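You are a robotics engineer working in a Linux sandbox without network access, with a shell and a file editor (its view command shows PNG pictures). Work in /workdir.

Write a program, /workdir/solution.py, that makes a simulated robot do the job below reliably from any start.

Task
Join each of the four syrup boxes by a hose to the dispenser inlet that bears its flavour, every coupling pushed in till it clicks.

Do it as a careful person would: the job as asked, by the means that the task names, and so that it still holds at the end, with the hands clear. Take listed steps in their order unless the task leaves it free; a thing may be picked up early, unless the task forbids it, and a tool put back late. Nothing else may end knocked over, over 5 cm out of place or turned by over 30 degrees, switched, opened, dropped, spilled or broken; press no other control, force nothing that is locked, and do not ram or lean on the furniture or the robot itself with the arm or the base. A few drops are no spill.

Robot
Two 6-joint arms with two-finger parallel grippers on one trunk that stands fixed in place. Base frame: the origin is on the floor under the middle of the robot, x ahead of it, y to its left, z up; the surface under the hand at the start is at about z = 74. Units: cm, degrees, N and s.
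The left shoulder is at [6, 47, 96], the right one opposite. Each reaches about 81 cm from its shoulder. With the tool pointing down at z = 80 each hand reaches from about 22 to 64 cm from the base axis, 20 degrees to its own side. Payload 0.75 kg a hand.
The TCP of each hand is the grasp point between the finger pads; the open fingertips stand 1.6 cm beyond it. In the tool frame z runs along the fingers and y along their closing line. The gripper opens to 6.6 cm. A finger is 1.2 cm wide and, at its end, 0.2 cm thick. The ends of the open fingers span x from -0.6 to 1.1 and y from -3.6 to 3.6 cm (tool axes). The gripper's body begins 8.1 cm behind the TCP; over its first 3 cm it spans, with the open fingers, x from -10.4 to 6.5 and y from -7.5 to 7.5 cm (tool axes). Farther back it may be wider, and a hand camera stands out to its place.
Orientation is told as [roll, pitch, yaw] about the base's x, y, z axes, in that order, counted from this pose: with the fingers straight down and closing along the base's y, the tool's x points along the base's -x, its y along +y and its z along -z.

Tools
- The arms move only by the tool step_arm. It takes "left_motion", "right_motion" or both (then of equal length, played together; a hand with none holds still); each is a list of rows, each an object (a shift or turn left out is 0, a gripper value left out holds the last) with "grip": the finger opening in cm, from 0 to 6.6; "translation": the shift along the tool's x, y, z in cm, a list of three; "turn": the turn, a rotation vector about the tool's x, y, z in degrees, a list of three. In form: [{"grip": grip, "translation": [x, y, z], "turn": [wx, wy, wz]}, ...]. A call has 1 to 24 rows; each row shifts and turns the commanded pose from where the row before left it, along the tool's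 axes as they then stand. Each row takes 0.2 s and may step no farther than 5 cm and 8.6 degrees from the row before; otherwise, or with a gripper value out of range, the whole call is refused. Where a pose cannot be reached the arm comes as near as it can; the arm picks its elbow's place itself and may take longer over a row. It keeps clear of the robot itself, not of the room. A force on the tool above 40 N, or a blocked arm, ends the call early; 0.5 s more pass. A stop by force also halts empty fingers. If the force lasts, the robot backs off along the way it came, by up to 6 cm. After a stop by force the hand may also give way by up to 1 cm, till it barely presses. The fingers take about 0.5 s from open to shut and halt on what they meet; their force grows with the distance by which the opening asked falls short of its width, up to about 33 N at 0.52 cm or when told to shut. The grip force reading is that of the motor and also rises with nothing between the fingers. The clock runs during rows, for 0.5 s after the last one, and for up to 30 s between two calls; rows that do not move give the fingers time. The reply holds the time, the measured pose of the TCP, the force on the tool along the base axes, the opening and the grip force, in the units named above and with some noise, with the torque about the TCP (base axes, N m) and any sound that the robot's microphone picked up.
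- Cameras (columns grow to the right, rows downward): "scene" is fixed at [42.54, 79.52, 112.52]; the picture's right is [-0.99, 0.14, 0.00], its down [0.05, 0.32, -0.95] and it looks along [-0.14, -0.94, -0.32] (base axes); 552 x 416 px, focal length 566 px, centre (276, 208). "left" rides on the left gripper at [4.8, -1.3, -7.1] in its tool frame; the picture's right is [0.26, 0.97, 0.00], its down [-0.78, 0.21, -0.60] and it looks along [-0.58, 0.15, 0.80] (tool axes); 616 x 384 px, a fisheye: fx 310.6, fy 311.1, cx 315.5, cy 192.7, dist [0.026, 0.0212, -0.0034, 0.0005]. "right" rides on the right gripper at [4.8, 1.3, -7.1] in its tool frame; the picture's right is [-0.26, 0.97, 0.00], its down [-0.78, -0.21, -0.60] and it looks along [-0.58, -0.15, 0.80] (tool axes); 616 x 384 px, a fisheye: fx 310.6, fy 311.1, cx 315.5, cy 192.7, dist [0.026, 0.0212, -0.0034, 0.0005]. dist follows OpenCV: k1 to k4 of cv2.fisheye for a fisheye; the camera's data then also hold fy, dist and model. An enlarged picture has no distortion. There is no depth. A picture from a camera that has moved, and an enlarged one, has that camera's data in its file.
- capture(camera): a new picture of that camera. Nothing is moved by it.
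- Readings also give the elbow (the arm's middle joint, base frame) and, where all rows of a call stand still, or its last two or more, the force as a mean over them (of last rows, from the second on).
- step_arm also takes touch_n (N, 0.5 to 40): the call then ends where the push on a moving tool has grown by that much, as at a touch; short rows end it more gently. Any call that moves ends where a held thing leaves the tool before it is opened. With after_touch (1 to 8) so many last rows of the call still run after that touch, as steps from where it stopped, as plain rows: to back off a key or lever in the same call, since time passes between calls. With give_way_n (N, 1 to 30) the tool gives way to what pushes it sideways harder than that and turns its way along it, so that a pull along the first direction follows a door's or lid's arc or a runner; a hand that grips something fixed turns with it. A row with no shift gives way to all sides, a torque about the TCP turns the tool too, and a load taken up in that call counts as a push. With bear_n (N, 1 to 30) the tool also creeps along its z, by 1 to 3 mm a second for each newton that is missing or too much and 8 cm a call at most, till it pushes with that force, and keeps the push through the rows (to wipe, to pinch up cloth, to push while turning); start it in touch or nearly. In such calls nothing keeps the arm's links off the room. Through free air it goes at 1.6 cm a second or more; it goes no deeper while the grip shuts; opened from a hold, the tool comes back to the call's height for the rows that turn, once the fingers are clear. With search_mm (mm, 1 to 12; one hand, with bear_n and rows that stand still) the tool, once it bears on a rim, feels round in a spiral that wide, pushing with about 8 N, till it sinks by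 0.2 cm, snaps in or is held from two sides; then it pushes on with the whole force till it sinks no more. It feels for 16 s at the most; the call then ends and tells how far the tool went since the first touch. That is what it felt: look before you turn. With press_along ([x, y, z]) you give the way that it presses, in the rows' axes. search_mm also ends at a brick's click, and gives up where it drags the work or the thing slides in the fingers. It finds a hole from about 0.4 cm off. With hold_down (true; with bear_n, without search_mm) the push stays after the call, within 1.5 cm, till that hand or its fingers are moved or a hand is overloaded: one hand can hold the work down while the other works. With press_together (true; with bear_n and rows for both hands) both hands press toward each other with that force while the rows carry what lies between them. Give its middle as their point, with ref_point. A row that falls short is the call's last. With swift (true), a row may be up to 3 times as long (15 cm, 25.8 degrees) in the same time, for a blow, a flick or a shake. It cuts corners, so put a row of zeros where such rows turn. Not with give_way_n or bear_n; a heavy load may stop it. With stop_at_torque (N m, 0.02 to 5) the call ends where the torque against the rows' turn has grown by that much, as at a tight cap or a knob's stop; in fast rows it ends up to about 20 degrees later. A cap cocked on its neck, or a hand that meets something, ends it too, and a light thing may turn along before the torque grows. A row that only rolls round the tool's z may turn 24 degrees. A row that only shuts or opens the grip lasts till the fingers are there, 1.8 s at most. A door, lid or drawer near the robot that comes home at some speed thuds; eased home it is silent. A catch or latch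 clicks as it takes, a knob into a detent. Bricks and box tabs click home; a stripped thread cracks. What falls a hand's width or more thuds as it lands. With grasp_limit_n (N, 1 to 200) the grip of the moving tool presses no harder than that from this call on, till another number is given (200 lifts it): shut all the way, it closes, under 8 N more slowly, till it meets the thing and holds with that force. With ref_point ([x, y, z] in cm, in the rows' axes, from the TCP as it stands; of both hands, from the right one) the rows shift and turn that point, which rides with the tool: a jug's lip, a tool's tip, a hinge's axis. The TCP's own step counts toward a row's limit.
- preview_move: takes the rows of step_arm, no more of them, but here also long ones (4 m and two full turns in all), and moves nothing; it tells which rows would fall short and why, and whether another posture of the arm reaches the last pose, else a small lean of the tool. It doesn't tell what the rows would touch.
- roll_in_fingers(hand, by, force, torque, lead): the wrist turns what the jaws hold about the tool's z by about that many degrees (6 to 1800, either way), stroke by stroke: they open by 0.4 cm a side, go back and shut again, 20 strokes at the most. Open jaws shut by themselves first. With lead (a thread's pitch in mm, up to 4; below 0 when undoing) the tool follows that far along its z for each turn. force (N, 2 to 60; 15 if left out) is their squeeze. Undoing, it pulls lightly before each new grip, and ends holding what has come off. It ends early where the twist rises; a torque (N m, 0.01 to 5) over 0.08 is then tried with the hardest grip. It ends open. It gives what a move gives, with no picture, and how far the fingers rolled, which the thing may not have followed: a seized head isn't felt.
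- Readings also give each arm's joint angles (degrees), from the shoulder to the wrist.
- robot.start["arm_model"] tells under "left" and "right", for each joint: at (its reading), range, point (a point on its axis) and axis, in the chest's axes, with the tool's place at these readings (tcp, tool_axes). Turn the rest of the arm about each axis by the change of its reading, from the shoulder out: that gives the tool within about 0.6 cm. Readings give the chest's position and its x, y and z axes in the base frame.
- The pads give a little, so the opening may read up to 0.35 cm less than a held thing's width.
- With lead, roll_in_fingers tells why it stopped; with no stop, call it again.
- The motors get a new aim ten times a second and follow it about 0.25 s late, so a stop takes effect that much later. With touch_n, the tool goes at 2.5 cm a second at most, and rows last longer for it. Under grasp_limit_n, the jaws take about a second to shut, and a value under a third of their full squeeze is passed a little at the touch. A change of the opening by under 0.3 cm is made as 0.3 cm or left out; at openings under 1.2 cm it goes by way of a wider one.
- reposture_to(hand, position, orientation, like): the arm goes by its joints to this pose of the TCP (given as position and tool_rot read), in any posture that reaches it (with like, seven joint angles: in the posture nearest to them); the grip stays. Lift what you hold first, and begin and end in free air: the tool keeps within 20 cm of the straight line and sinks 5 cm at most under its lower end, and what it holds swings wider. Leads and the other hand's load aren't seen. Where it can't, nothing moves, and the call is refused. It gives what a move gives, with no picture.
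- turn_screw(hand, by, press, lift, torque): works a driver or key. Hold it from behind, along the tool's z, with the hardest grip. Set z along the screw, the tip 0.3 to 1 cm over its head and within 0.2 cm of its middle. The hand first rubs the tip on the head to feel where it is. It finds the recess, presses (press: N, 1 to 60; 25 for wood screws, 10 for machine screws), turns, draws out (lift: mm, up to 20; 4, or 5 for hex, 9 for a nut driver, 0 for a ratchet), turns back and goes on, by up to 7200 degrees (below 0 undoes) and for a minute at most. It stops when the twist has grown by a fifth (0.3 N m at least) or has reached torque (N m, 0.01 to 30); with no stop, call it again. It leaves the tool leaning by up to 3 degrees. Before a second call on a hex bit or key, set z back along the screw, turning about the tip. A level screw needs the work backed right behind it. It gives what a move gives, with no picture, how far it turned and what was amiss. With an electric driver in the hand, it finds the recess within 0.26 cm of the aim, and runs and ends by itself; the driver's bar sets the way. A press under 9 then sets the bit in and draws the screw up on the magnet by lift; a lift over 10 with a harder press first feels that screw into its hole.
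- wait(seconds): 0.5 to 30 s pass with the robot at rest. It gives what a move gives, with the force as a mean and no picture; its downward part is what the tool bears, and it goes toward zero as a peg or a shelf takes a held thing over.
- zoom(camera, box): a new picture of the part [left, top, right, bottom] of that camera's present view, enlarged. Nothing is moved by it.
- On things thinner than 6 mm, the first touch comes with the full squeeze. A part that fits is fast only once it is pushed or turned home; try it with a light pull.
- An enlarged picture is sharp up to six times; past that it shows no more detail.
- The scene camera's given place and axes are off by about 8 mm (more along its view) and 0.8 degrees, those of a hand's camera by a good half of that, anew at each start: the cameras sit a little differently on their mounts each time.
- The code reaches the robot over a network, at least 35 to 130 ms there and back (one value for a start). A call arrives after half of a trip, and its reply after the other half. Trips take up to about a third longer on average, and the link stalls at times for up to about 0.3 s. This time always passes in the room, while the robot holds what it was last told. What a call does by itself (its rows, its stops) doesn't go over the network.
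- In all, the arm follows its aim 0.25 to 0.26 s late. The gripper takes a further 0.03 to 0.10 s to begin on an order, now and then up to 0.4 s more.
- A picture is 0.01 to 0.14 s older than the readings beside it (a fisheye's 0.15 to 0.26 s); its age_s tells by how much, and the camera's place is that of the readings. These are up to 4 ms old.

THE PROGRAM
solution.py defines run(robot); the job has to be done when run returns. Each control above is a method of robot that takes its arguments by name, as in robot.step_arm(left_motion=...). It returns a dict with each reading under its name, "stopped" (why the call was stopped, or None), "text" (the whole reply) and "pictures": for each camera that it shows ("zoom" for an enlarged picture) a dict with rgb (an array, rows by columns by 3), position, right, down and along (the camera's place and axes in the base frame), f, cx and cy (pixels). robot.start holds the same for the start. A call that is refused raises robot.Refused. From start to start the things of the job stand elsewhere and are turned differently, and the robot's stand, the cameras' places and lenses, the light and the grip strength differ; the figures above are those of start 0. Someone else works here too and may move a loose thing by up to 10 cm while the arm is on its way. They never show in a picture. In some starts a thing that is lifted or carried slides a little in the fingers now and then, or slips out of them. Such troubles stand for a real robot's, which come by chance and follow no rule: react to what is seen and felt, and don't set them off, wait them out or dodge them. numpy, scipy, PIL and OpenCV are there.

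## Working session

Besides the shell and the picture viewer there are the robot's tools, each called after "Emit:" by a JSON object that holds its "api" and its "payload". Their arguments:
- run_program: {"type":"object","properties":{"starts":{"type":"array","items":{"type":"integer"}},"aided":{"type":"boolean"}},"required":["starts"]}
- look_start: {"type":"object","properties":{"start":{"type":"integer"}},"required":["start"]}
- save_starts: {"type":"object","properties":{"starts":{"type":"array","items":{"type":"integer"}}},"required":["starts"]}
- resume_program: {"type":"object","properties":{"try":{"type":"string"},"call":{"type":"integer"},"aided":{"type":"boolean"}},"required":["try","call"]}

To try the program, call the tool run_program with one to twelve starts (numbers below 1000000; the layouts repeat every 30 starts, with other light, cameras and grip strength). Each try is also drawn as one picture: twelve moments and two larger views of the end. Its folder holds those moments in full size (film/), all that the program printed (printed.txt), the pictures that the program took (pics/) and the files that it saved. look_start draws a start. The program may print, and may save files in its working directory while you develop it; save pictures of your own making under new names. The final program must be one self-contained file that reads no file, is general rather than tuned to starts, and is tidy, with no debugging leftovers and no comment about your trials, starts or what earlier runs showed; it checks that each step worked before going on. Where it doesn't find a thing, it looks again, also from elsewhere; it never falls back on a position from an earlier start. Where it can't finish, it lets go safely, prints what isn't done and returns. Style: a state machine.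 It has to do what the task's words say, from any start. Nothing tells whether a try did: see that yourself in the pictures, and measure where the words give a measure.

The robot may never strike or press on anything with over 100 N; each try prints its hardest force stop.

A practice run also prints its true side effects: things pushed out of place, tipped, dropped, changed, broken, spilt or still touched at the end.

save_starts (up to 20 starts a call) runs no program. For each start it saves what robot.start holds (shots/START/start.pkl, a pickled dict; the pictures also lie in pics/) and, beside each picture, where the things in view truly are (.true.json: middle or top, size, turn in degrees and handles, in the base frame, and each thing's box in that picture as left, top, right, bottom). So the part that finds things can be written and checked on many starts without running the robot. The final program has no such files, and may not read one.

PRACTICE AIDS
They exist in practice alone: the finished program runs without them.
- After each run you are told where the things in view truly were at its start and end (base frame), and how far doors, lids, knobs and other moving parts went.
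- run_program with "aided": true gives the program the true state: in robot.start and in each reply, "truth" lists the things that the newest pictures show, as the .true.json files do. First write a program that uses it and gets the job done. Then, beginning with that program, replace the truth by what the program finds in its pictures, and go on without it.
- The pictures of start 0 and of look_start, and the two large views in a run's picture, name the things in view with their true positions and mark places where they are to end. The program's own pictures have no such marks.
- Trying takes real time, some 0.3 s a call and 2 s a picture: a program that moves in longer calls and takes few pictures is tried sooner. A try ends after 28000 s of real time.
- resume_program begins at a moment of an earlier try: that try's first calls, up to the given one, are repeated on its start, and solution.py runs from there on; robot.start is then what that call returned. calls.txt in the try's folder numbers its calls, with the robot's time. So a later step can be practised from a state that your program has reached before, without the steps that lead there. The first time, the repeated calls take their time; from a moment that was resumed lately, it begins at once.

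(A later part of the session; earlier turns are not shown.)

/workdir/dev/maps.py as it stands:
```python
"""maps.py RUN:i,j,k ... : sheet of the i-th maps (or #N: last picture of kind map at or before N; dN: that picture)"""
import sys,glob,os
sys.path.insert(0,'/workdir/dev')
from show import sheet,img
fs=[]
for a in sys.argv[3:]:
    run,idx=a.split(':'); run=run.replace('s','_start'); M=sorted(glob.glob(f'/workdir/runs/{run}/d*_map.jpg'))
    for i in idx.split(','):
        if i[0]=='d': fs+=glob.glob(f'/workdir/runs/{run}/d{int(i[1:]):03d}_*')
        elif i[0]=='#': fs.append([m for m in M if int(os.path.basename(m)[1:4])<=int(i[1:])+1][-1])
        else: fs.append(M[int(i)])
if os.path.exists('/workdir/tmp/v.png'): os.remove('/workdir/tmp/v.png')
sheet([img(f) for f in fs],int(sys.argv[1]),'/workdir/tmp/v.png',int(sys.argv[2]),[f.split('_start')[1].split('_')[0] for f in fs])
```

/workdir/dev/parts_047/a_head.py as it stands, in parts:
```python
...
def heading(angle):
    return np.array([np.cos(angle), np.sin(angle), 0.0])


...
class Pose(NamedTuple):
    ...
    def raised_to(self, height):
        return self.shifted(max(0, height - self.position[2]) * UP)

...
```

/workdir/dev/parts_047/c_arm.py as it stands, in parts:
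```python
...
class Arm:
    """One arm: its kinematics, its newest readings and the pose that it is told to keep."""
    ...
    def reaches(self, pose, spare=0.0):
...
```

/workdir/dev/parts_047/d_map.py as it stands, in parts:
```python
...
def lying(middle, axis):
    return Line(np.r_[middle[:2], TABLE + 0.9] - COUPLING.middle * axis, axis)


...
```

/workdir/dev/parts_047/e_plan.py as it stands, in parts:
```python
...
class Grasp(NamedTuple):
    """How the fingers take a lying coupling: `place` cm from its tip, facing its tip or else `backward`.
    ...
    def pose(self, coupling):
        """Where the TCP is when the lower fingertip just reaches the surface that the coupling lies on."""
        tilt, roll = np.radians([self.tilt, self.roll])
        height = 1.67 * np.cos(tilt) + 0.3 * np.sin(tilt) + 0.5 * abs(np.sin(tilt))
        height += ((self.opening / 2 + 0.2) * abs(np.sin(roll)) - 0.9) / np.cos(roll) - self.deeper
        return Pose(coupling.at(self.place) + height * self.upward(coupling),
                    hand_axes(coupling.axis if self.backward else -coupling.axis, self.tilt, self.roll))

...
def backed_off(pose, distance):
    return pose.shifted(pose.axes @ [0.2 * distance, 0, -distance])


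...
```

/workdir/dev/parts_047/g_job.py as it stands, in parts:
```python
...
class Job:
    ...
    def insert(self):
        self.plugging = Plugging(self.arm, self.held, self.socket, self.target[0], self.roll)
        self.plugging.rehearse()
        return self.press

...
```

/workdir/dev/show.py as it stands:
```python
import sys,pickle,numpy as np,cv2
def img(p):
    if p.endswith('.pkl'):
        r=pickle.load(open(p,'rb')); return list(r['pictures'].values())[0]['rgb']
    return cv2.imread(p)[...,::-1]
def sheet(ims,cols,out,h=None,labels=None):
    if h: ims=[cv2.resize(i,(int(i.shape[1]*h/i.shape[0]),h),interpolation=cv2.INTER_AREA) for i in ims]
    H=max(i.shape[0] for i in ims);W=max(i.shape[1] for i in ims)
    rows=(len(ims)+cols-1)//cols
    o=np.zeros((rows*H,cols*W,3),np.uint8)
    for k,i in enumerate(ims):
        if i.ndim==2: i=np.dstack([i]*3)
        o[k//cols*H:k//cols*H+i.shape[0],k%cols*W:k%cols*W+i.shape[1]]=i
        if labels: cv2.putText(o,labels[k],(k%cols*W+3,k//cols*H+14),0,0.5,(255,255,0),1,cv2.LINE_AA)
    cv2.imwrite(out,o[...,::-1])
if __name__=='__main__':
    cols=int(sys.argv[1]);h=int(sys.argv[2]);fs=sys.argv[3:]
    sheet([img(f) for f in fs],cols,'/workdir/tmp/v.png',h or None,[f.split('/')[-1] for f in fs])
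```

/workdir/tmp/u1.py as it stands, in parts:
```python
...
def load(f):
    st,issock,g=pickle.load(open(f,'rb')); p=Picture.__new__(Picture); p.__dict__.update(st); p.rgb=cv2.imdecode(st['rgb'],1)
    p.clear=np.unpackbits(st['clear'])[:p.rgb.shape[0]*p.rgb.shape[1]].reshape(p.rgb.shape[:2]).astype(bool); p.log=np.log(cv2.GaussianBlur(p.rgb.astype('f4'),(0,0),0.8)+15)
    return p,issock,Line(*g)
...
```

View /workdir/tmp/v.png

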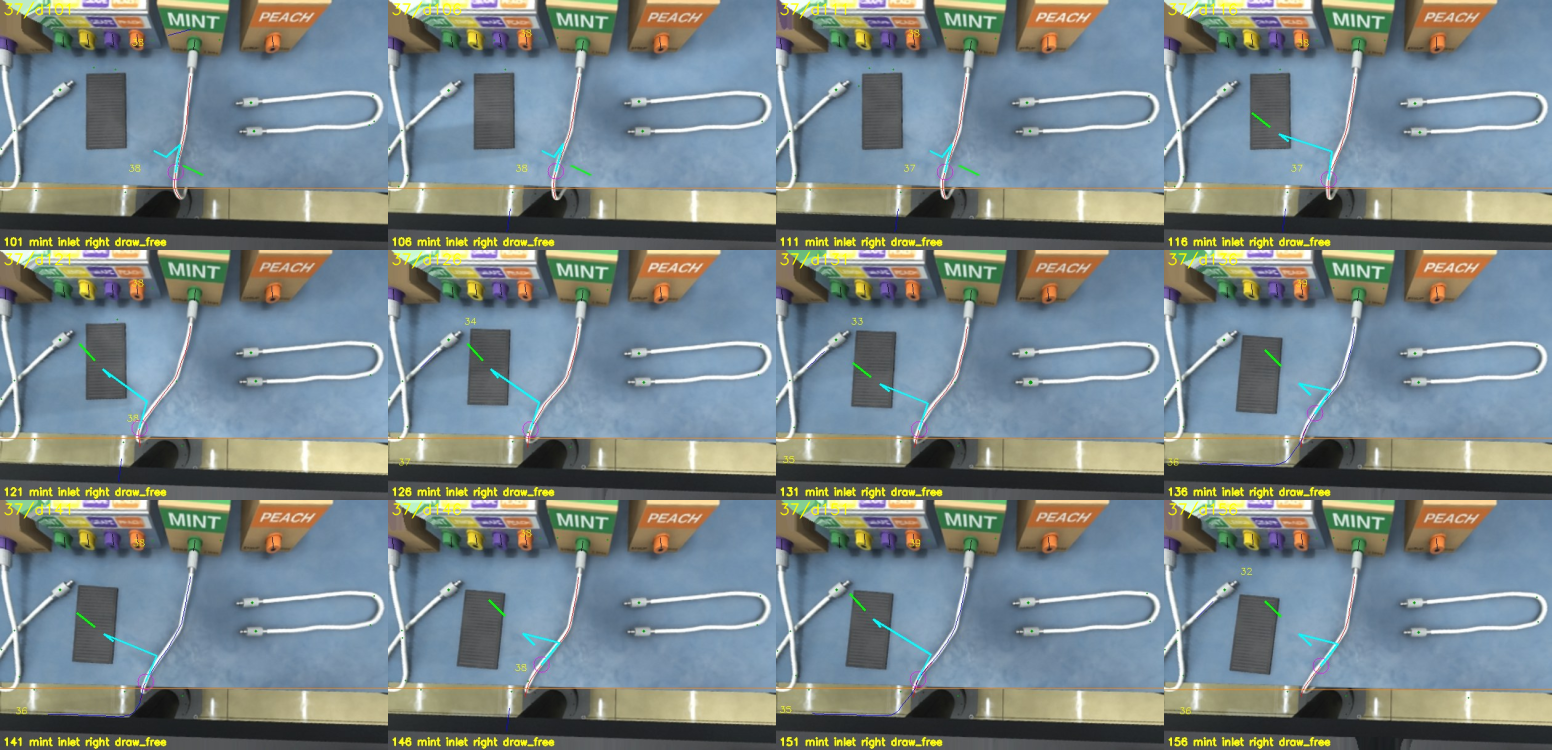

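```bash
cd /workdir; export OMP_NUM_THREADS=1 OPENBLAS_NUM_THREADS=1; cat dev/parts/c_arm*; for s in 34 35 41 45; do echo == $s; grep -E "rest |plan |target|PLUGGED" runs/047_start$s/log.txt | sed -e 's/np.float64//g; s/Grasp(place=/G(/; s/, on_hose.*deeper=0//; s/ 74.9 *//' | awk '/inlet/{f=1} f' | head -24 | cut -c1-170; done
```

```text
# ------------------------------------------------------------------ the arms

# The hand's housing, its rail, the motor with the wrist, and the camera: from and to along each of the tool's axes.
HAND_BODY = np.concatenate([grid(*(np.linspace(low, high, int((high - low) / 2.5) + 2) for low, high in part)) for part in (
    [(-10.4, -5), (-2.4, 2.4), (-14, -9.3)], [(-3, 3), (-7.5, 7.5), (-10.5, -7.6)],
    [(-3.3, 3), (-3, 3), (-28, -10)], [(3.5, 7), (-3.3, 3.3), (-10, -6.5)])])


class Arm:
    """One arm: its kinematics, its newest readings and the pose that it is told to keep."""
    JOINTS = [0, 1, 3, 4, 5, 6]
    STIFFNESS = np.array([75, 230, 250, 55, 90, 17]) * 100.0
    REACH = 58.5
    LEAST_WRIST_BEND = np.radians(14)
    TRUNK_FRONT, TRUNK_TOP = 16.8, 90

    def __init__(self, robot, name):
        self.robot, self.name = robot, name
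        self.side = 1 if name == 'left' else -1
        model = robot.start['arm_model'][name]
        chest = Pose(np.array(robot.start['chest position']), np.array(robot.start['chest axes']).T)
        self.home_angles = np.radians(model['at'])[self.JOINTS]
        self.limits = np.radians(model['range'])[self.JOINTS]
        self.pivots = chest.to_base(np.array(model['point'])[self.JOINTS])
        self.hinges = unit(np.array(model['axis'])[self.JOINTS] @ chest.axes.T)
        self.home = Pose(chest.to_base(np.array(model['tcp'])), chest.axes @ np.array(model['tool_axes']).T)
        self.shoulder = self.pivots[1]
        self.wrist = self.home.to_tool(self.pivots[4])
        self.clicks = 0
        self.read(robot.start)
        self.aim = self.pose
        self.camera = self.pose.to_tool(np.array(robot.start['pictures'][name]['position']))
        self.camera_error, self.calibrated = np.zeros(3), False

    def read(self, reply):
        self.reply = reply
        self.clicks += 'snap' in reply['text']
        rotation = Rotation.from_euler('xyz', reply[self.name + '_tool_rot'], degrees=True).as_matrix()
        self.pose = Pose(np.array(reply[self.name + '_position']), rotation @ HAND_DOWN)
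        self.angles = np.radians(reply[self.name + '_joint angles'])[self.JOINTS]
        self.opening, self.squeeze = reply[self.name + '_opening'], reply[self.name + '_grasp_force']
        self.force = np.array(reply[self.name + '_force'])

    def forward(self, angles):
        """The tool's pose and the Jacobian at these joint angles."""
        rotation, shift, hinges, pivots = np.eye(3), np.zeros(3), [], []
        steps = turn(self.hinges * (angles - self.home_angles)[:, None])
        for hinge, pivot, step in zip(self.hinges, self.pivots, steps):
            hinges.append(rotation @ hinge)
            pivots.append(rotation @ pivot + shift)
            rotation = rotation @ step
            shift = pivots[-1] - rotation @ pivot
        pose = Pose(rotation @ self.home.position + shift, rotation @ self.home.axes)
        return pose, np.c_[np.cross(hinges, pose.position - pivots), hinges].T

    def solve(self, pose):
        """The joint angles for a pose, with the elbow up and the wrist bent downward."""
        angles = self.home_angles.copy()
        now, wanted = self.pivots[4] - self.shoulder, pose.to_base(self.wrist) - self.shoulder
        angles[0] += self.hinges[0, 2] * (np.arctan2(wanted[1], wanted[0]) - np.arctan2(now[1], now[0]))
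        for _ in range(6):
            reached, jacobian = self.forward(angles)
            wrist = reached.to_base(self.wrist)
            slopes = jacobian[:3, :3] + np.cross(jacobian[3:, :3].T, wrist - reached.position).T
            angles[:3] += np.clip(np.linalg.solve(slopes, self.shoulder + wanted - wrist), -0.6, 0.6)
        angles[3:] = 0
        straight, jacobian = self.forward(angles)
        forearm, hinge, fingers = jacobian[3:, 3:].T
        frame = np.array([forearm, hinge, np.cross(forearm, hinge)])
        rest = frame @ pose.axes @ straight.axes.T @ frame.T
        angles[3:] = Rotation.from_matrix(rest).as_euler('XYX') * [1, 1, np.sign(forearm @ fingers)]
        return angles

    def stretch(self, pose):
        return np.linalg.norm(pose.to_base(self.wrist) - self.shoulder)

    def reaches(self, pose, spare=0.0):
        x, _, z = pose.to_base(HAND_BODY).T
        blocked = (x < self.TRUNK_FRONT + 0.4 * spare) & (z < self.TRUNK_TOP) | (z < TABLE + 1.5)
        if blocked.any() or not 22 < self.stretch(pose) < self.REACH - spare:
            return False
        angles = self.solve(pose)
        margins = 0.1 + spare * np.array([0, 0, 0, 0, 0, 0.15])
        within = (angles > self.limits[:, 0] + margins) & (angles < self.limits[:, 1] - margins)
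        return within.all() and angles[4] > self.LEAST_WRIST_BEND + np.radians(3 * spare)

    def route(self, start, goal):
        """Poses along a smooth motion of the joints that does not sag below the straight way."""
        first, last = self.solve(start), self.solve(goal)
        count = int(np.degrees(np.abs(last - first).max()) / 4) + 1
        poses = []
        for share in np.arange(1, count) / count:
            height = start.position[2] + share * (goal.position[2] - start.position[2])
            poses.append(self.forward(first + share * (last - first))[0].raised_to(height))
        return poses + [goal]

    def follow(self, poses, step=4.5, grip=None, **options):
        """Goes straight from pose to pose. Any stop but an awaited touch is a setback."""
        aims = [self.aim]
        for goal in poses:
            aims += divided(aims[-1], goal, step)
        rows = [{'translation': list(a.to_tool(b.position)), 'turn': list(np.degrees(turn_vector(a.axes.T @ b.axes)))}
                for a, b in zip(aims, aims[1:])]
        rows.append({})
        if grip is not None:
            rows[0]['grip'] = grip
        for first in range(0, len(rows), 24):
            self.read(self.robot.step_arm(**{self.name + '_motion': rows[first:first + 24]}, **options))
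            if 'lies on the row' in self.reply['text']:
                way = unit(aims[-1].position - aims[0].position)
                self.aim = aims[0].shifted((self.pose.position - aims[0].position) @ way * way)
                return
            if self.reply['stopped'] or 'out of reach' in self.reply['text']:
                note('STOP', self.name, self.reply['stopped'], self.pose.position, aims[-1].position)
                self.aim = self.pose
                raise Setback(self.reply['stopped'] or 'a pose is out of reach')
        self.aim = aims[-1]

    def travel(self, goal, **options):
        self.follow(self.route(self.aim, goal), **options)

    def correct(self, goal, **options):
        """Moves the aim by what the readings lack of the goal, which makes up for friction and sag."""
        aim = Pose(self.aim.position + goal.position - self.pose.position, goal.axes @ self.pose.axes.T @ self.aim.axes)
        self.follow([aim], step=1.5, **options)

    def renew_aim(self):
        """Tells the robot the aim outright, since rows only add to an aim that stops may have changed."""
        angles = Rotation.from_matrix(self.aim.axes @ HAND_DOWN).as_euler('xyz', degrees=True)
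        self.read(self.robot.reposture_to(hand=self.name, position=list(self.aim.position), orientation=list(angles),
                                          like=self.reply[self.name + '_joint angles']))

    def grip(self, opening, **options):
        self.follow([], grip=opening, **options)

    def lag(self):
        """By how much friction and load keep each joint from its aim."""
        return self.solve(self.aim) - self.solve(self.pose)

    def pressing(self, pose, lag, force, point):
        """The aim at which the soft joints, held at this pose and lagging so, exert this force through this point."""
        angles = self.solve(pose)
        torques = self.forward(angles)[1].T @ np.r_[force, np.cross(point - pose.position, force)]
        return self.forward(angles + lag + torques / self.STIFFNESS)[0]

    def calibrate_camera(self):
        """Learns from a picture of the open fingers where the camera really sits on the hand."""
        picture = Picture(self.robot.capture(camera=self.name)['pictures'][self.name])
        picture.eye, picture.axes = self.pose.to_tool(picture.eye), picture.axes @ self.pose.axes
        shifts = grid(*[np.arange(-1.8, 1.81, 0.15)] * 3)
        line, share = locate(picture, Fingers(self.opening), Line(np.zeros(3), X), shifts, [X], 0.12, fixed_axis=True)
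        if share > 0.6:
            self.camera, self.camera_error, self.calibrated = picture.eye - line.origin, line.origin, True
        note('  camera', self.name, line.origin, share)

    def develop(self, data):
        picture = Picture(data)
        picture.eye -= self.pose.axes @ self.camera_error
        picture.leave_out(Fingers(self.opening), self.pose)
        return picture

    def picture(self):
        return self.develop(self.robot.capture(camera=self.name)['pictures'][self.name])

    def close_up(self, overview, point, radius):
        """An enlarged picture of the surroundings of a point in the overview."""
        half = np.clip(radius * overview.pixels_per_cm(point), 52, 150)
        centre = np.clip(overview.project(point), half, overview.size - half)
        box = [int(value) for value in (*(centre - half), *(centre + half))]
        return self.develop(self.robot.zoom(camera=self.name, box=box)['pictures']['zoom'])


== 34
  target ('mint', 'inlet') {('left', 25): (0.0), ('left', 35): (0.0)} #50
  plan 0.00 left L([35.05  6.4 ] [-0. -1.  0.]) G(3.3, tilt=0, roll=0, opening=3.4, backward=False) put_down  #50
  rest 0.17 L([32.06 10.86] [-0.29 -0.96  0.  ]) 0 #54
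  target ('mint', 'inlet') {('left', 25): (0.0), ('left', 35): (0.0)} #55
  plan 0.00 left L([30.45 11.24] [ 0.13 -0.99  0.  ]) G(3.3, tilt=0, roll=0, opening=3.4, backward=False) put_down  #55
  rest 0.37 L([38.11  8.9 ] [-0.5  -0.87  0.  ]) 0 #59
  target ('mint', 'inlet') {('left', 25): (0.0), ('left', 35): (0.0)} #60
  plan 0.00 left L([36.71  9.49] [-0.13 -0.99  0.  ]) G(3.3, tilt=0, roll=0, opening=3.4, backward=False) put_down  #60
  rest 0.42 L([32.21 10.34] [-0.31 -0.95  0.  ]) 0 #64
  target ('mint', 'inlet') {('left', 25): (0.0), ('left', 35): (0.0)} #65
  plan 0.00 left L([30.7 10.7] [ 0.13 -0.99  0.  ]) G(3.3, tilt=0, roll=0, opening=3.4, backward=False) put_down  #65
  rest 0.88 L([36.55 11.34] [-0.47 -0.88  0.  ]) 0 #69
  target ('mint', 'inlet') {('left', 25): (0.0), ('left', 35): (0.0)} #70
  plan 0.00 left L([35.01 11.36] [-0.13 -0.99  0.  ]) G(3.3, tilt=0, roll=0, opening=3.4, backward=False) put_down  #70
  rest 0.69 L([42.48 21.59] [-0.64 -0.76  0.  ]) -10 #74
  target ('mint', 'inlet') {('left', 25): (0.0), ('left', 35): (0.0)} #75
  plan 0.00 left L([41.2  20.49] [-0.5  -0.87  0.  ]) G(3.3, tilt=25, roll=0, opening=3.4, backward=False) carry  #75
PLUGGED ('mint', 'inlet') #96
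  target ('grape', 'inlet') {('left', 25): (0.0), ('left', 35): (0.0)} #97
  plan 0.00 left L([42.56 48.56] [-0.34 -0.94  0.  ]) G(3.1, tilt=0, roll=0, opening=3, backward=False) draw_free  #97
  target ('grape', 'inlet') {('left', 25): (0.1), ('left', 35): (0.0)} #102
  plan 0.00 left L([46.45 23.04] [-0.26  0.97  0.  ]) G(3.3, tilt=0, roll=18, opening=3.4, backward=False) put_down  #102
  rest 0.27 L([36.86 17.43] [-0.4   0.91  0.  ]) 0 #106
  target ('grape', 'inlet') {('left', 25): (0.0), ('left', 35): (0.0)} #107
== 35
  target ('mint', 'inlet') {('left', 25): (0.0), ('left', 35): (0.0)} #55
  plan 0.00 right L([39.75 -2.9 ] [-0.5  -0.87  0.  ]) G(3.3, tilt=25, roll=0, opening=3.4, backward=False) put_down  #55
  rest 1.96 L([44.01  8.97] [-0.74 -0.68  0.  ]) 10 #59
  target ('mint', 'inlet') {('left', 25): (0.0), ('left', 35): (0.0)} #60
  plan 0.00 left L([42.15  9.44] [-0.5  -0.87  0.  ]) G(3.3, tilt=25, roll=-10, opening=3.4, backward=False) carry  #60
PLUGGED ('mint', 'inlet') #82
  target ('grape', 'inlet') {('left', 25): (2.8), ('left', 35): (1.8), ('right', 25): (1.3), ('right', 35): (0.3)} #83
  plan 0.00 left L([47.41  9.91] [-0.79  0.61  0.  ]) G(3.3, tilt=25, roll=0, opening=2.2, backward=False) carry  #83
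PLUGGED ('grape', 'inlet') #101
  target ('peach', 'box') {('right', 25): (0.2), ('right', 35): (0.5)} #102
  plan 0.00 right L([ 46.3  -29.74 ] [-0. -1.  0.]) G(3.3, tilt=25, roll=-10, opening=2.2, backward=False) carry  #102
PLUGGED ('peach', 'box') #123
  target ('peach', 'inlet') {('right', 25): (0.0), ('right', 35): (0.1)} #124
  plan 0.00 right L([ 39.28 -28.03 ] [-0.98  0.21  0.  ]) G(3.1, tilt=0, roll=0, opening=3, backward=False) draw_free  #124
  target ('peach', 'inlet') {('right', 25): (0.0), ('right', 35): (0.1)} #129
  plan 0.00 right L([ 36.   -20.15 ] [-0.5  -0.87  0.  ]) G(3.3, tilt=25, roll=10, opening=3.4, backward=False) carry  #129
PLUGGED ('peach', 'inlet') #149
  target ('lemon', 'box') {('left', 25): (0.3), ('left', 35): (0.7)} #150
  plan 0.00 left L([31.8  29.11] [0.13 0.99 0.  ]) G(3.3, tilt=25, roll=0, opening=3.4, backward=False) carry  #150
PLUGGED ('lemon', 'box') #171
  target ('lemon', 'inlet') {('left', 25): (1.6), ('left', 35): (1.1), ('right', 25): (3.7), ('right', 35): (2.8)} #172
  plan 0.00 left L([39.7  32.32] [-0.77  0.64  0.  ]) G(3.1, tilt=0, roll=0, opening=2.2, backward=False) draw_free  #172
  target ('lemon', 'inlet') {('left', 25): (1.6), ('left', 35): (1.1), ('right', 25): (4.4), ('right', 35): (3.3)} #177
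  plan 0.00 left L([39.24 22.64] [-0.38  0.92  0.  ]) G(3.3, tilt=35, roll=0, opening=3.4, backward=False) carry  #177
== 41
  target ('mint', 'inlet') {('left', 25): (0.1), ('left', 35): (0.0)} #57
  plan 0.00 right L([45.75 -0.33] [-0.26 -0.97  0.  ]) G(3.3, tilt=25, roll=0, opening=3.4, backward=False) put_down  #57
  rest 0.42 L([40.65  8.79] [-0.4  -0.92  0.  ]) 0 #61
  target ('mint', 'inlet') {('left', 25): (0.0), ('left', 35): (0.0)} #62
  plan 0.00 left L([38.9  7.9] [-0. -1.  0.]) G(3.3, tilt=0, roll=0, opening=3.4, backward=False) put_down  #62
  rest 0.33 L([44.82 13.79] [-0.56 -0.83  0.  ]) 0 #66
  target ('mint', 'inlet') {('left', 25): (0.0), ('left', 35): (0.0)} #67
  plan 0.00 left L([44.24 14.04] [-0.38 -0.92  0.  ]) G(3.3, tilt=25, roll=-10, opening=3.4, backward=False) carry  #67
PLUGGED ('mint', 'inlet') #85
  target ('grape', 'inlet') {('left', 25): (1.7), ('left', 35): (0.9)} #86
  plan 0.00 left L([52.89 18.41] [-0.87  0.5   0.  ]) G(2.9, tilt=25, roll=18, opening=2.7, backward=False) carry  #86
PLUGGED ('grape', 'inlet') #105
  target ('peach', 'box') {('right', 25): (0.0), ('right', 35): (0.1)} #106
  plan 0.00 right L([ 50.6  -22.91 ] [ 0.13 -0.99  0.  ]) G(3.3, tilt=25, roll=-18, opening=3.4, backward=False) carry  #106
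PLUGGED ('peach', 'box') #124
  target ('peach', 'inlet') {('right', 25): (2.2), ('right', 35): (1.2)} #125
  plan 0.00 right L([ 46.43 -24.91 ] [-0.92  0.39  0.  ]) G(3.1, tilt=0, roll=0, opening=3, backward=False) draw_free  #125
  target ('peach', 'inlet') {('right', 25): (2.1), ('right', 35): (1.1)} #130
  plan 0.00 right L([ 42.19 -15.04 ] [-0.38 -0.92  0.  ]) G(3.3, tilt=35, roll=0, opening=3.4, backward=False) carry  #130
PLUGGED ('peach', 'inlet') #150
  target ('lemon', 'box') {('left', 25): (0.2), ('left', 35): (1.2)} #151
  plan 0.00 left L([48.2  31.44] [0. 1. 0.]) G(3.3, tilt=25, roll=10, opening=2.2, backward=False) carry  #151
PLUGGED ('lemon', 'box') #171
  target ('lemon', 'inlet') {('left', 25): (1.7), ('left', 35): (1.1)} #172
== 45
  target ('grape', 'inlet') {('right', 25): (0.3), ('right', 35): (0.0)} #55
  plan 0.00 right L([40.96 -2.22] [-0.13  0.99  0.  ]) G(3.3, tilt=25, roll=0, opening=3.4, backward=True) put_down  #55
  rest 0.02 L([42.79 -9.75] [-0.46  0.89  0.  ]) 0 #59
  target ('grape', 'inlet') {('right', 25): (1.1), ('right', 35): (0.2)} #60
  plan 0.00 right L([ 40.46 -11.21 ] [-0.13  0.99  0.  ]) G(3.3, tilt=0, roll=0, opening=3.4, backward=False) put_down  #60
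  rest 0.02 L([ 37.48 -18.3  ] [-0.29  0.96  0.  ]) 0 #64
  target ('grape', 'inlet') {('right', 25): (0.4), ('right', 35): (0.0)} #65
  plan 0.00 right L([ 35.95 -18.08 ] [0. 1. 0.]) G(3.3, tilt=25, roll=0, opening=3.4, backward=False) carry  #65
PLUGGED ('grape', 'inlet') #83
  target ('mint', 'inlet') {('left', 25): (2.0), ('left', 35): (1.1)} #84
  plan 0.00 right L([ 52.24 -10.47 ] [-0.71 -0.71  0.  ]) G(3.3, tilt=25, roll=0, opening=3.4, backward=False) put_down  #84
  rest 1.70 L([44.26  8.24] [-0.55 -0.83  0.  ]) 0 #88
  target ('mint', 'inlet') {('left', 25): (2.6), ('left', 35): (1.7), ('right', 35): (4.6)} #89
  plan 0.00 right L([41.85  8.12] [-0.26 -0.97  0.  ]) G(3.3, tilt=35, roll=0, opening=3.4, backward=False) carry  #89
PLUGGED ('mint', 'inlet') #114
  target ('lemon', 'box') {('left', 25): (0.0), ('left', 35): (0.2)} #115
  plan 0.00 left L([51.6  20.39] [0. 1. 0.]) G(3.3, tilt=25, roll=0, opening=3.4, backward=False) carry  #115
PLUGGED ('lemon', 'box') #136
  target ('lemon', 'inlet') {('right', 35): (4.1)} #137
  plan 0.00 left L([48.7  17.45] [-0.96  0.27  0.  ]) G(3.1, tilt=20, roll=0, opening=3, backward=False) draw_free  #137
  target ('lemon', 'inlet') {('right', 25): (5.2), ('right', 35): (4.6)} #142
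  plan 0.00 right L([ 40.41 -12.64 ] [-0.13  0.99  0.  ]) G(2.9, tilt=25, roll=10, opening=3.4, backward=False) carry  #142
PLUGGED ('lemon', 'inlet') #179
  target ('peach', 'box') {('right', 25): (0.1), ('right', 35): (0.9)} #180
```

```bash
cd /workdir; export OMP_NUM_THREADS=1 OPENBLAS_NUM_THREADS=1; python3 dev/maps.py 4 250 047s34:0,1,2,3,4,5,6,7,8,9,10,11,12,13,14,15
```

```text
(no output)
```

View /workdir/tmp/v.png

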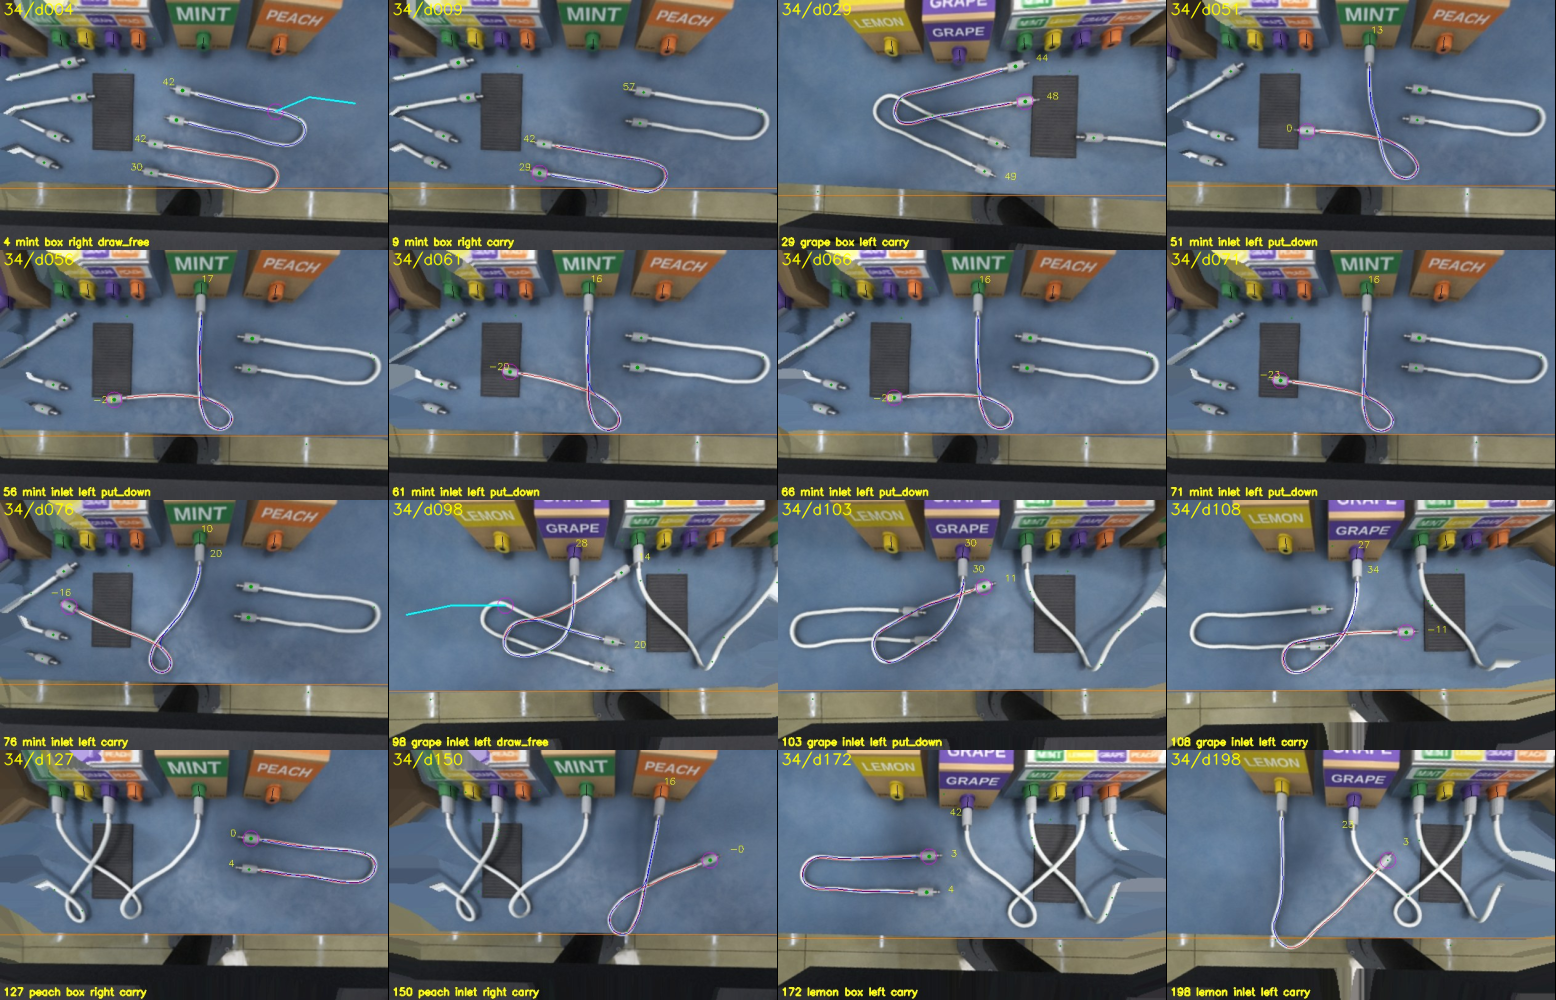

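```bash
cd /workdir; export OMP_NUM_THREADS=1 OPENBLAS_NUM_THREADS=1; python3 dev/maps.py 4 250 047s35:-6,-5,-3,-2 047s41:-6,-5,-3,-2 047s45:-5,-4,-3,-2,-1 047s35:-4,-1 047s41:-1; python3 - <<'E'
import pickle,numpy as np
s=pickle.load(open('/workdir/shots/0/start.pkl','rb')); print(s['arm_model']['left']['range'])
E
```

```text
[[-175.0, 175.0], [-104.0, 70.0], [0.0, 0.0], [2.0, 178.0], [-175.0, 175.0], [-105.0, 126.0], [-175.0, 175.0]]
```

View /workdir/tmp/v.png

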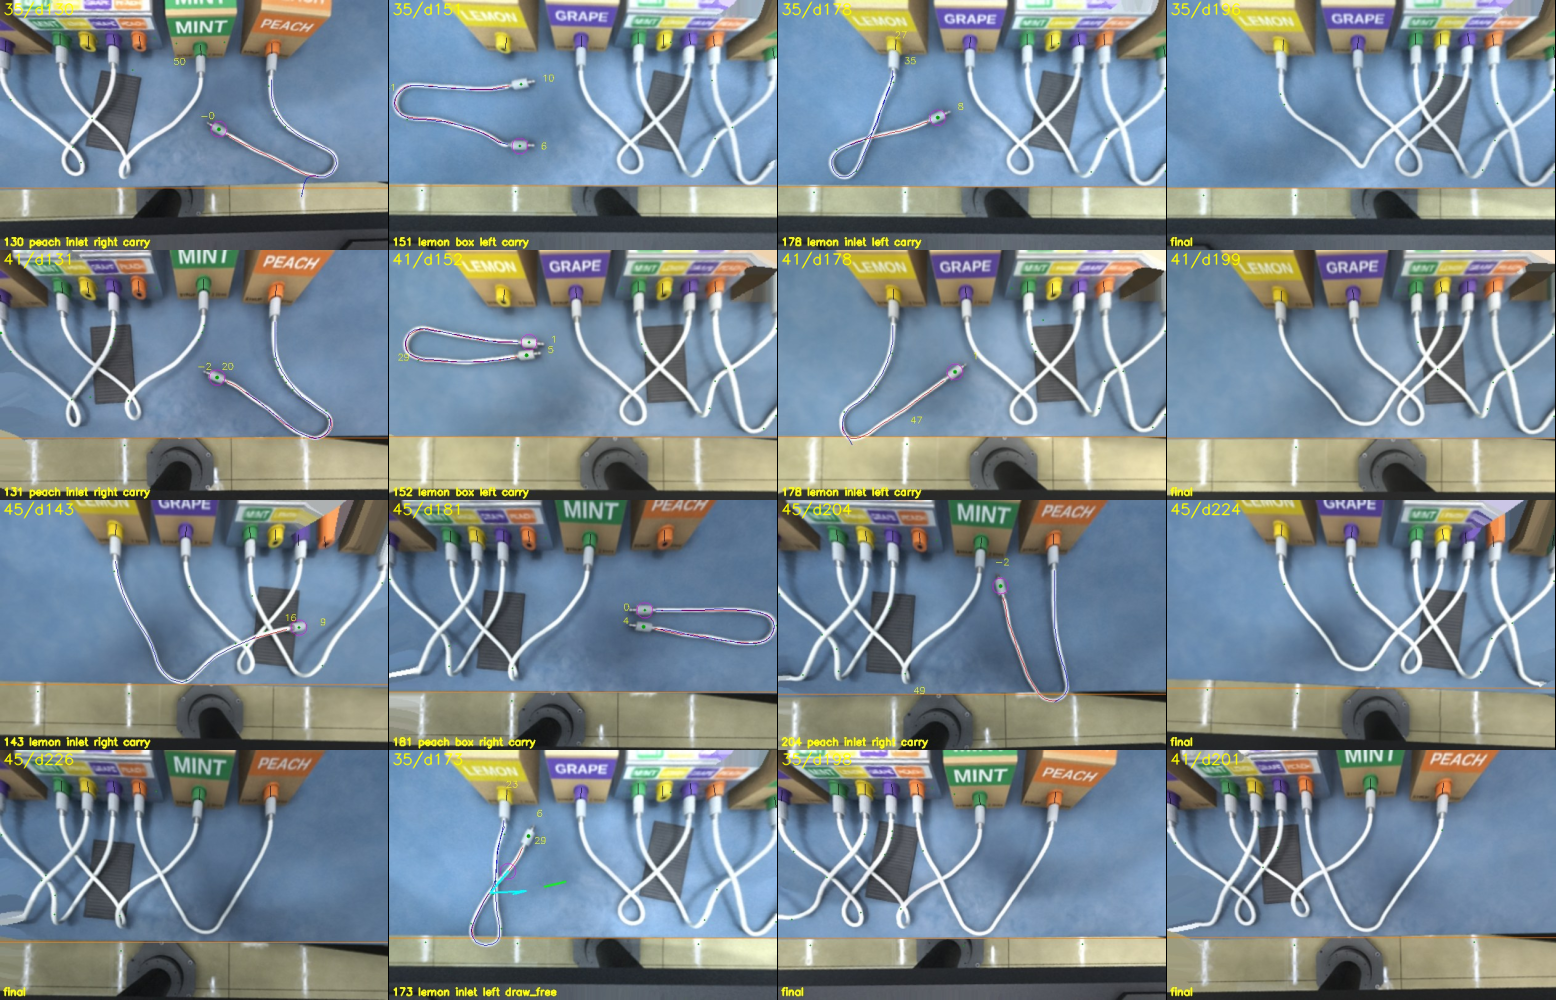

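```bash
cd /workdir; export OMP_NUM_THREADS=1 OPENBLAS_NUM_THREADS=1; cat dev/ed.py; cat > tmp/yaw.py <<'E'
import sys,pickle,numpy as np
sys.path.insert(0,'/workdir'); import solution as S
class R: start=pickle.load(open('/workdir/shots/0/start.pkl','rb'))
arm=S.Arm(R,'left')
for x,y in [(30,5),(30,15),(30,25),(38,5),(38,12),(38,25),(45,12),(45,25),(38,40),(30,40)]:
    b=np.degrees(np.arctan2(y-47,x-6)); out=[]
    for roll in (0,10,-10,18,-18):
        ok=[a for a in range(-180,180,3) if all(arm.reaches(p,1.5) for p in [S.Grasp(roll=roll).pose(S.lying(np.array([x,y,0.]),-S.heading(np.radians(a+b))))] for p in (p,S.backed_off(p,5),S.backed_off(p,5).raised_to(S.CARRY_HEIGHT)))]
        out.append((min(ok),max(ok),len(ok)*3) if ok else None)
    print(x,y,round(b),out)
E
python3 tmp/yaw.py; cat dev/parts/a_head.py | sed -n 1,50p
```

```text
def _p(f):
    f += '' if f.endswith('.py') else '.py'
    return f if f.startswith('/') else '/workdir/dev/'+('parts/' if f[1]=='_' else '')+f
def sub(f, a, b, n=1):
    p=_p(f); s=open(p).read()
    assert a in s, (f,a[:60]); open(p,'w').write(s.replace(a,b,n))
def between(f,a,b,new):
    p=_p(f); s=open(p).read(); i=s.index(a); j=s.index(b,i) if b else len(s); open(p,'w').write(s[:i]+new+s[j:])
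30 5 -60 [(-123, 123, 123), (-135, 102, 108), (-102, 135, 108), (-117, 84, 63), (-84, 6, 93)]
30 15 -53 [(-141, 141, 153), (-120, 156, 144), (-156, -12, 147), (78, 162, 87), (-162, 3, 168)]
30 25 -43 [(-135, 135, 147), (-99, 156, 129), (-156, -15, 144), (66, 168, 105), (-168, 0, 171)]
38 5 -53 [(-99, 99, 201), (-117, 78, 171), (-78, 117, 171), (-126, 63, 150), (-63, 126, 150)]
38 12 -48 [(-132, 132, 222), (-132, 108, 192), (-108, 132, 192), (-114, 90, 153), (-90, 114, 153)]
38 25 -35 [(-141, 141, 216), (-117, 156, 210), (-156, 120, 216), (-3, 165, 171), (-165, 3, 171)]
45 12 -42 [(-99, 99, 192), (-117, 81, 174), (-81, 117, 174), (-126, 66, 153), (-66, 126, 153)]
45 25 -29 [(-144, 144, 234), (-129, 132, 207), (-132, 129, 207), (-108, 108, 162), (-108, 108, 162)]
38 40 -12 [(-135, 135, 198), (-99, 156, 192), (-156, 99, 192), (0, 168, 171), (-165, 0, 168)]
30 40 -16 [(-123, 123, 126), (48, 156, 111), (-156, -42, 117), (39, 171, 135), (-171, -30, 144)]
"""Joins each syrup box by a hose to the dispenser inlet of its flavour.

Units are cm, N and radians; places are in the base frame unless a name says otherwise.
"""
import itertools
from dataclasses import dataclass
from functools import cached_property
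from typing import NamedTuple

import cv2
import numpy as np
from scipy import ndimage
from scipy.spatial.distance import cdist
from scipy.spatial.transform import Rotation

TABLE = 74.0
SOCKET_HEIGHT = TABLE + 4.2
CARRY_HEIGHT = TABLE + 15
X, Y, UP = np.eye(3)
LEVEL = X + Y


class Setback(Exception):
    """A step did not work; the job goes on from a new look at the table."""


# ------------------------------------------------------------------ geometry

def unit(v):
    return v / np.linalg.norm(v, axis=-1, keepdims=True)


def turn(rotation_vector):
    return Rotation.from_rotvec(rotation_vector).as_matrix()


def turn_vector(matrix):
    return Rotation.from_matrix(matrix).as_rotvec()


def turn_between(a, b):
    """The smallest rotation that takes the direction a to b."""
    normal = np.cross(a, b)
    sine = np.linalg.norm(normal) + 1e-12
    return turn(normal / sine * np.arctan2(sine, a @ b))


def heading(angle):
    return np.array([np.cos(angle), np.sin(angle), 0.0])
```

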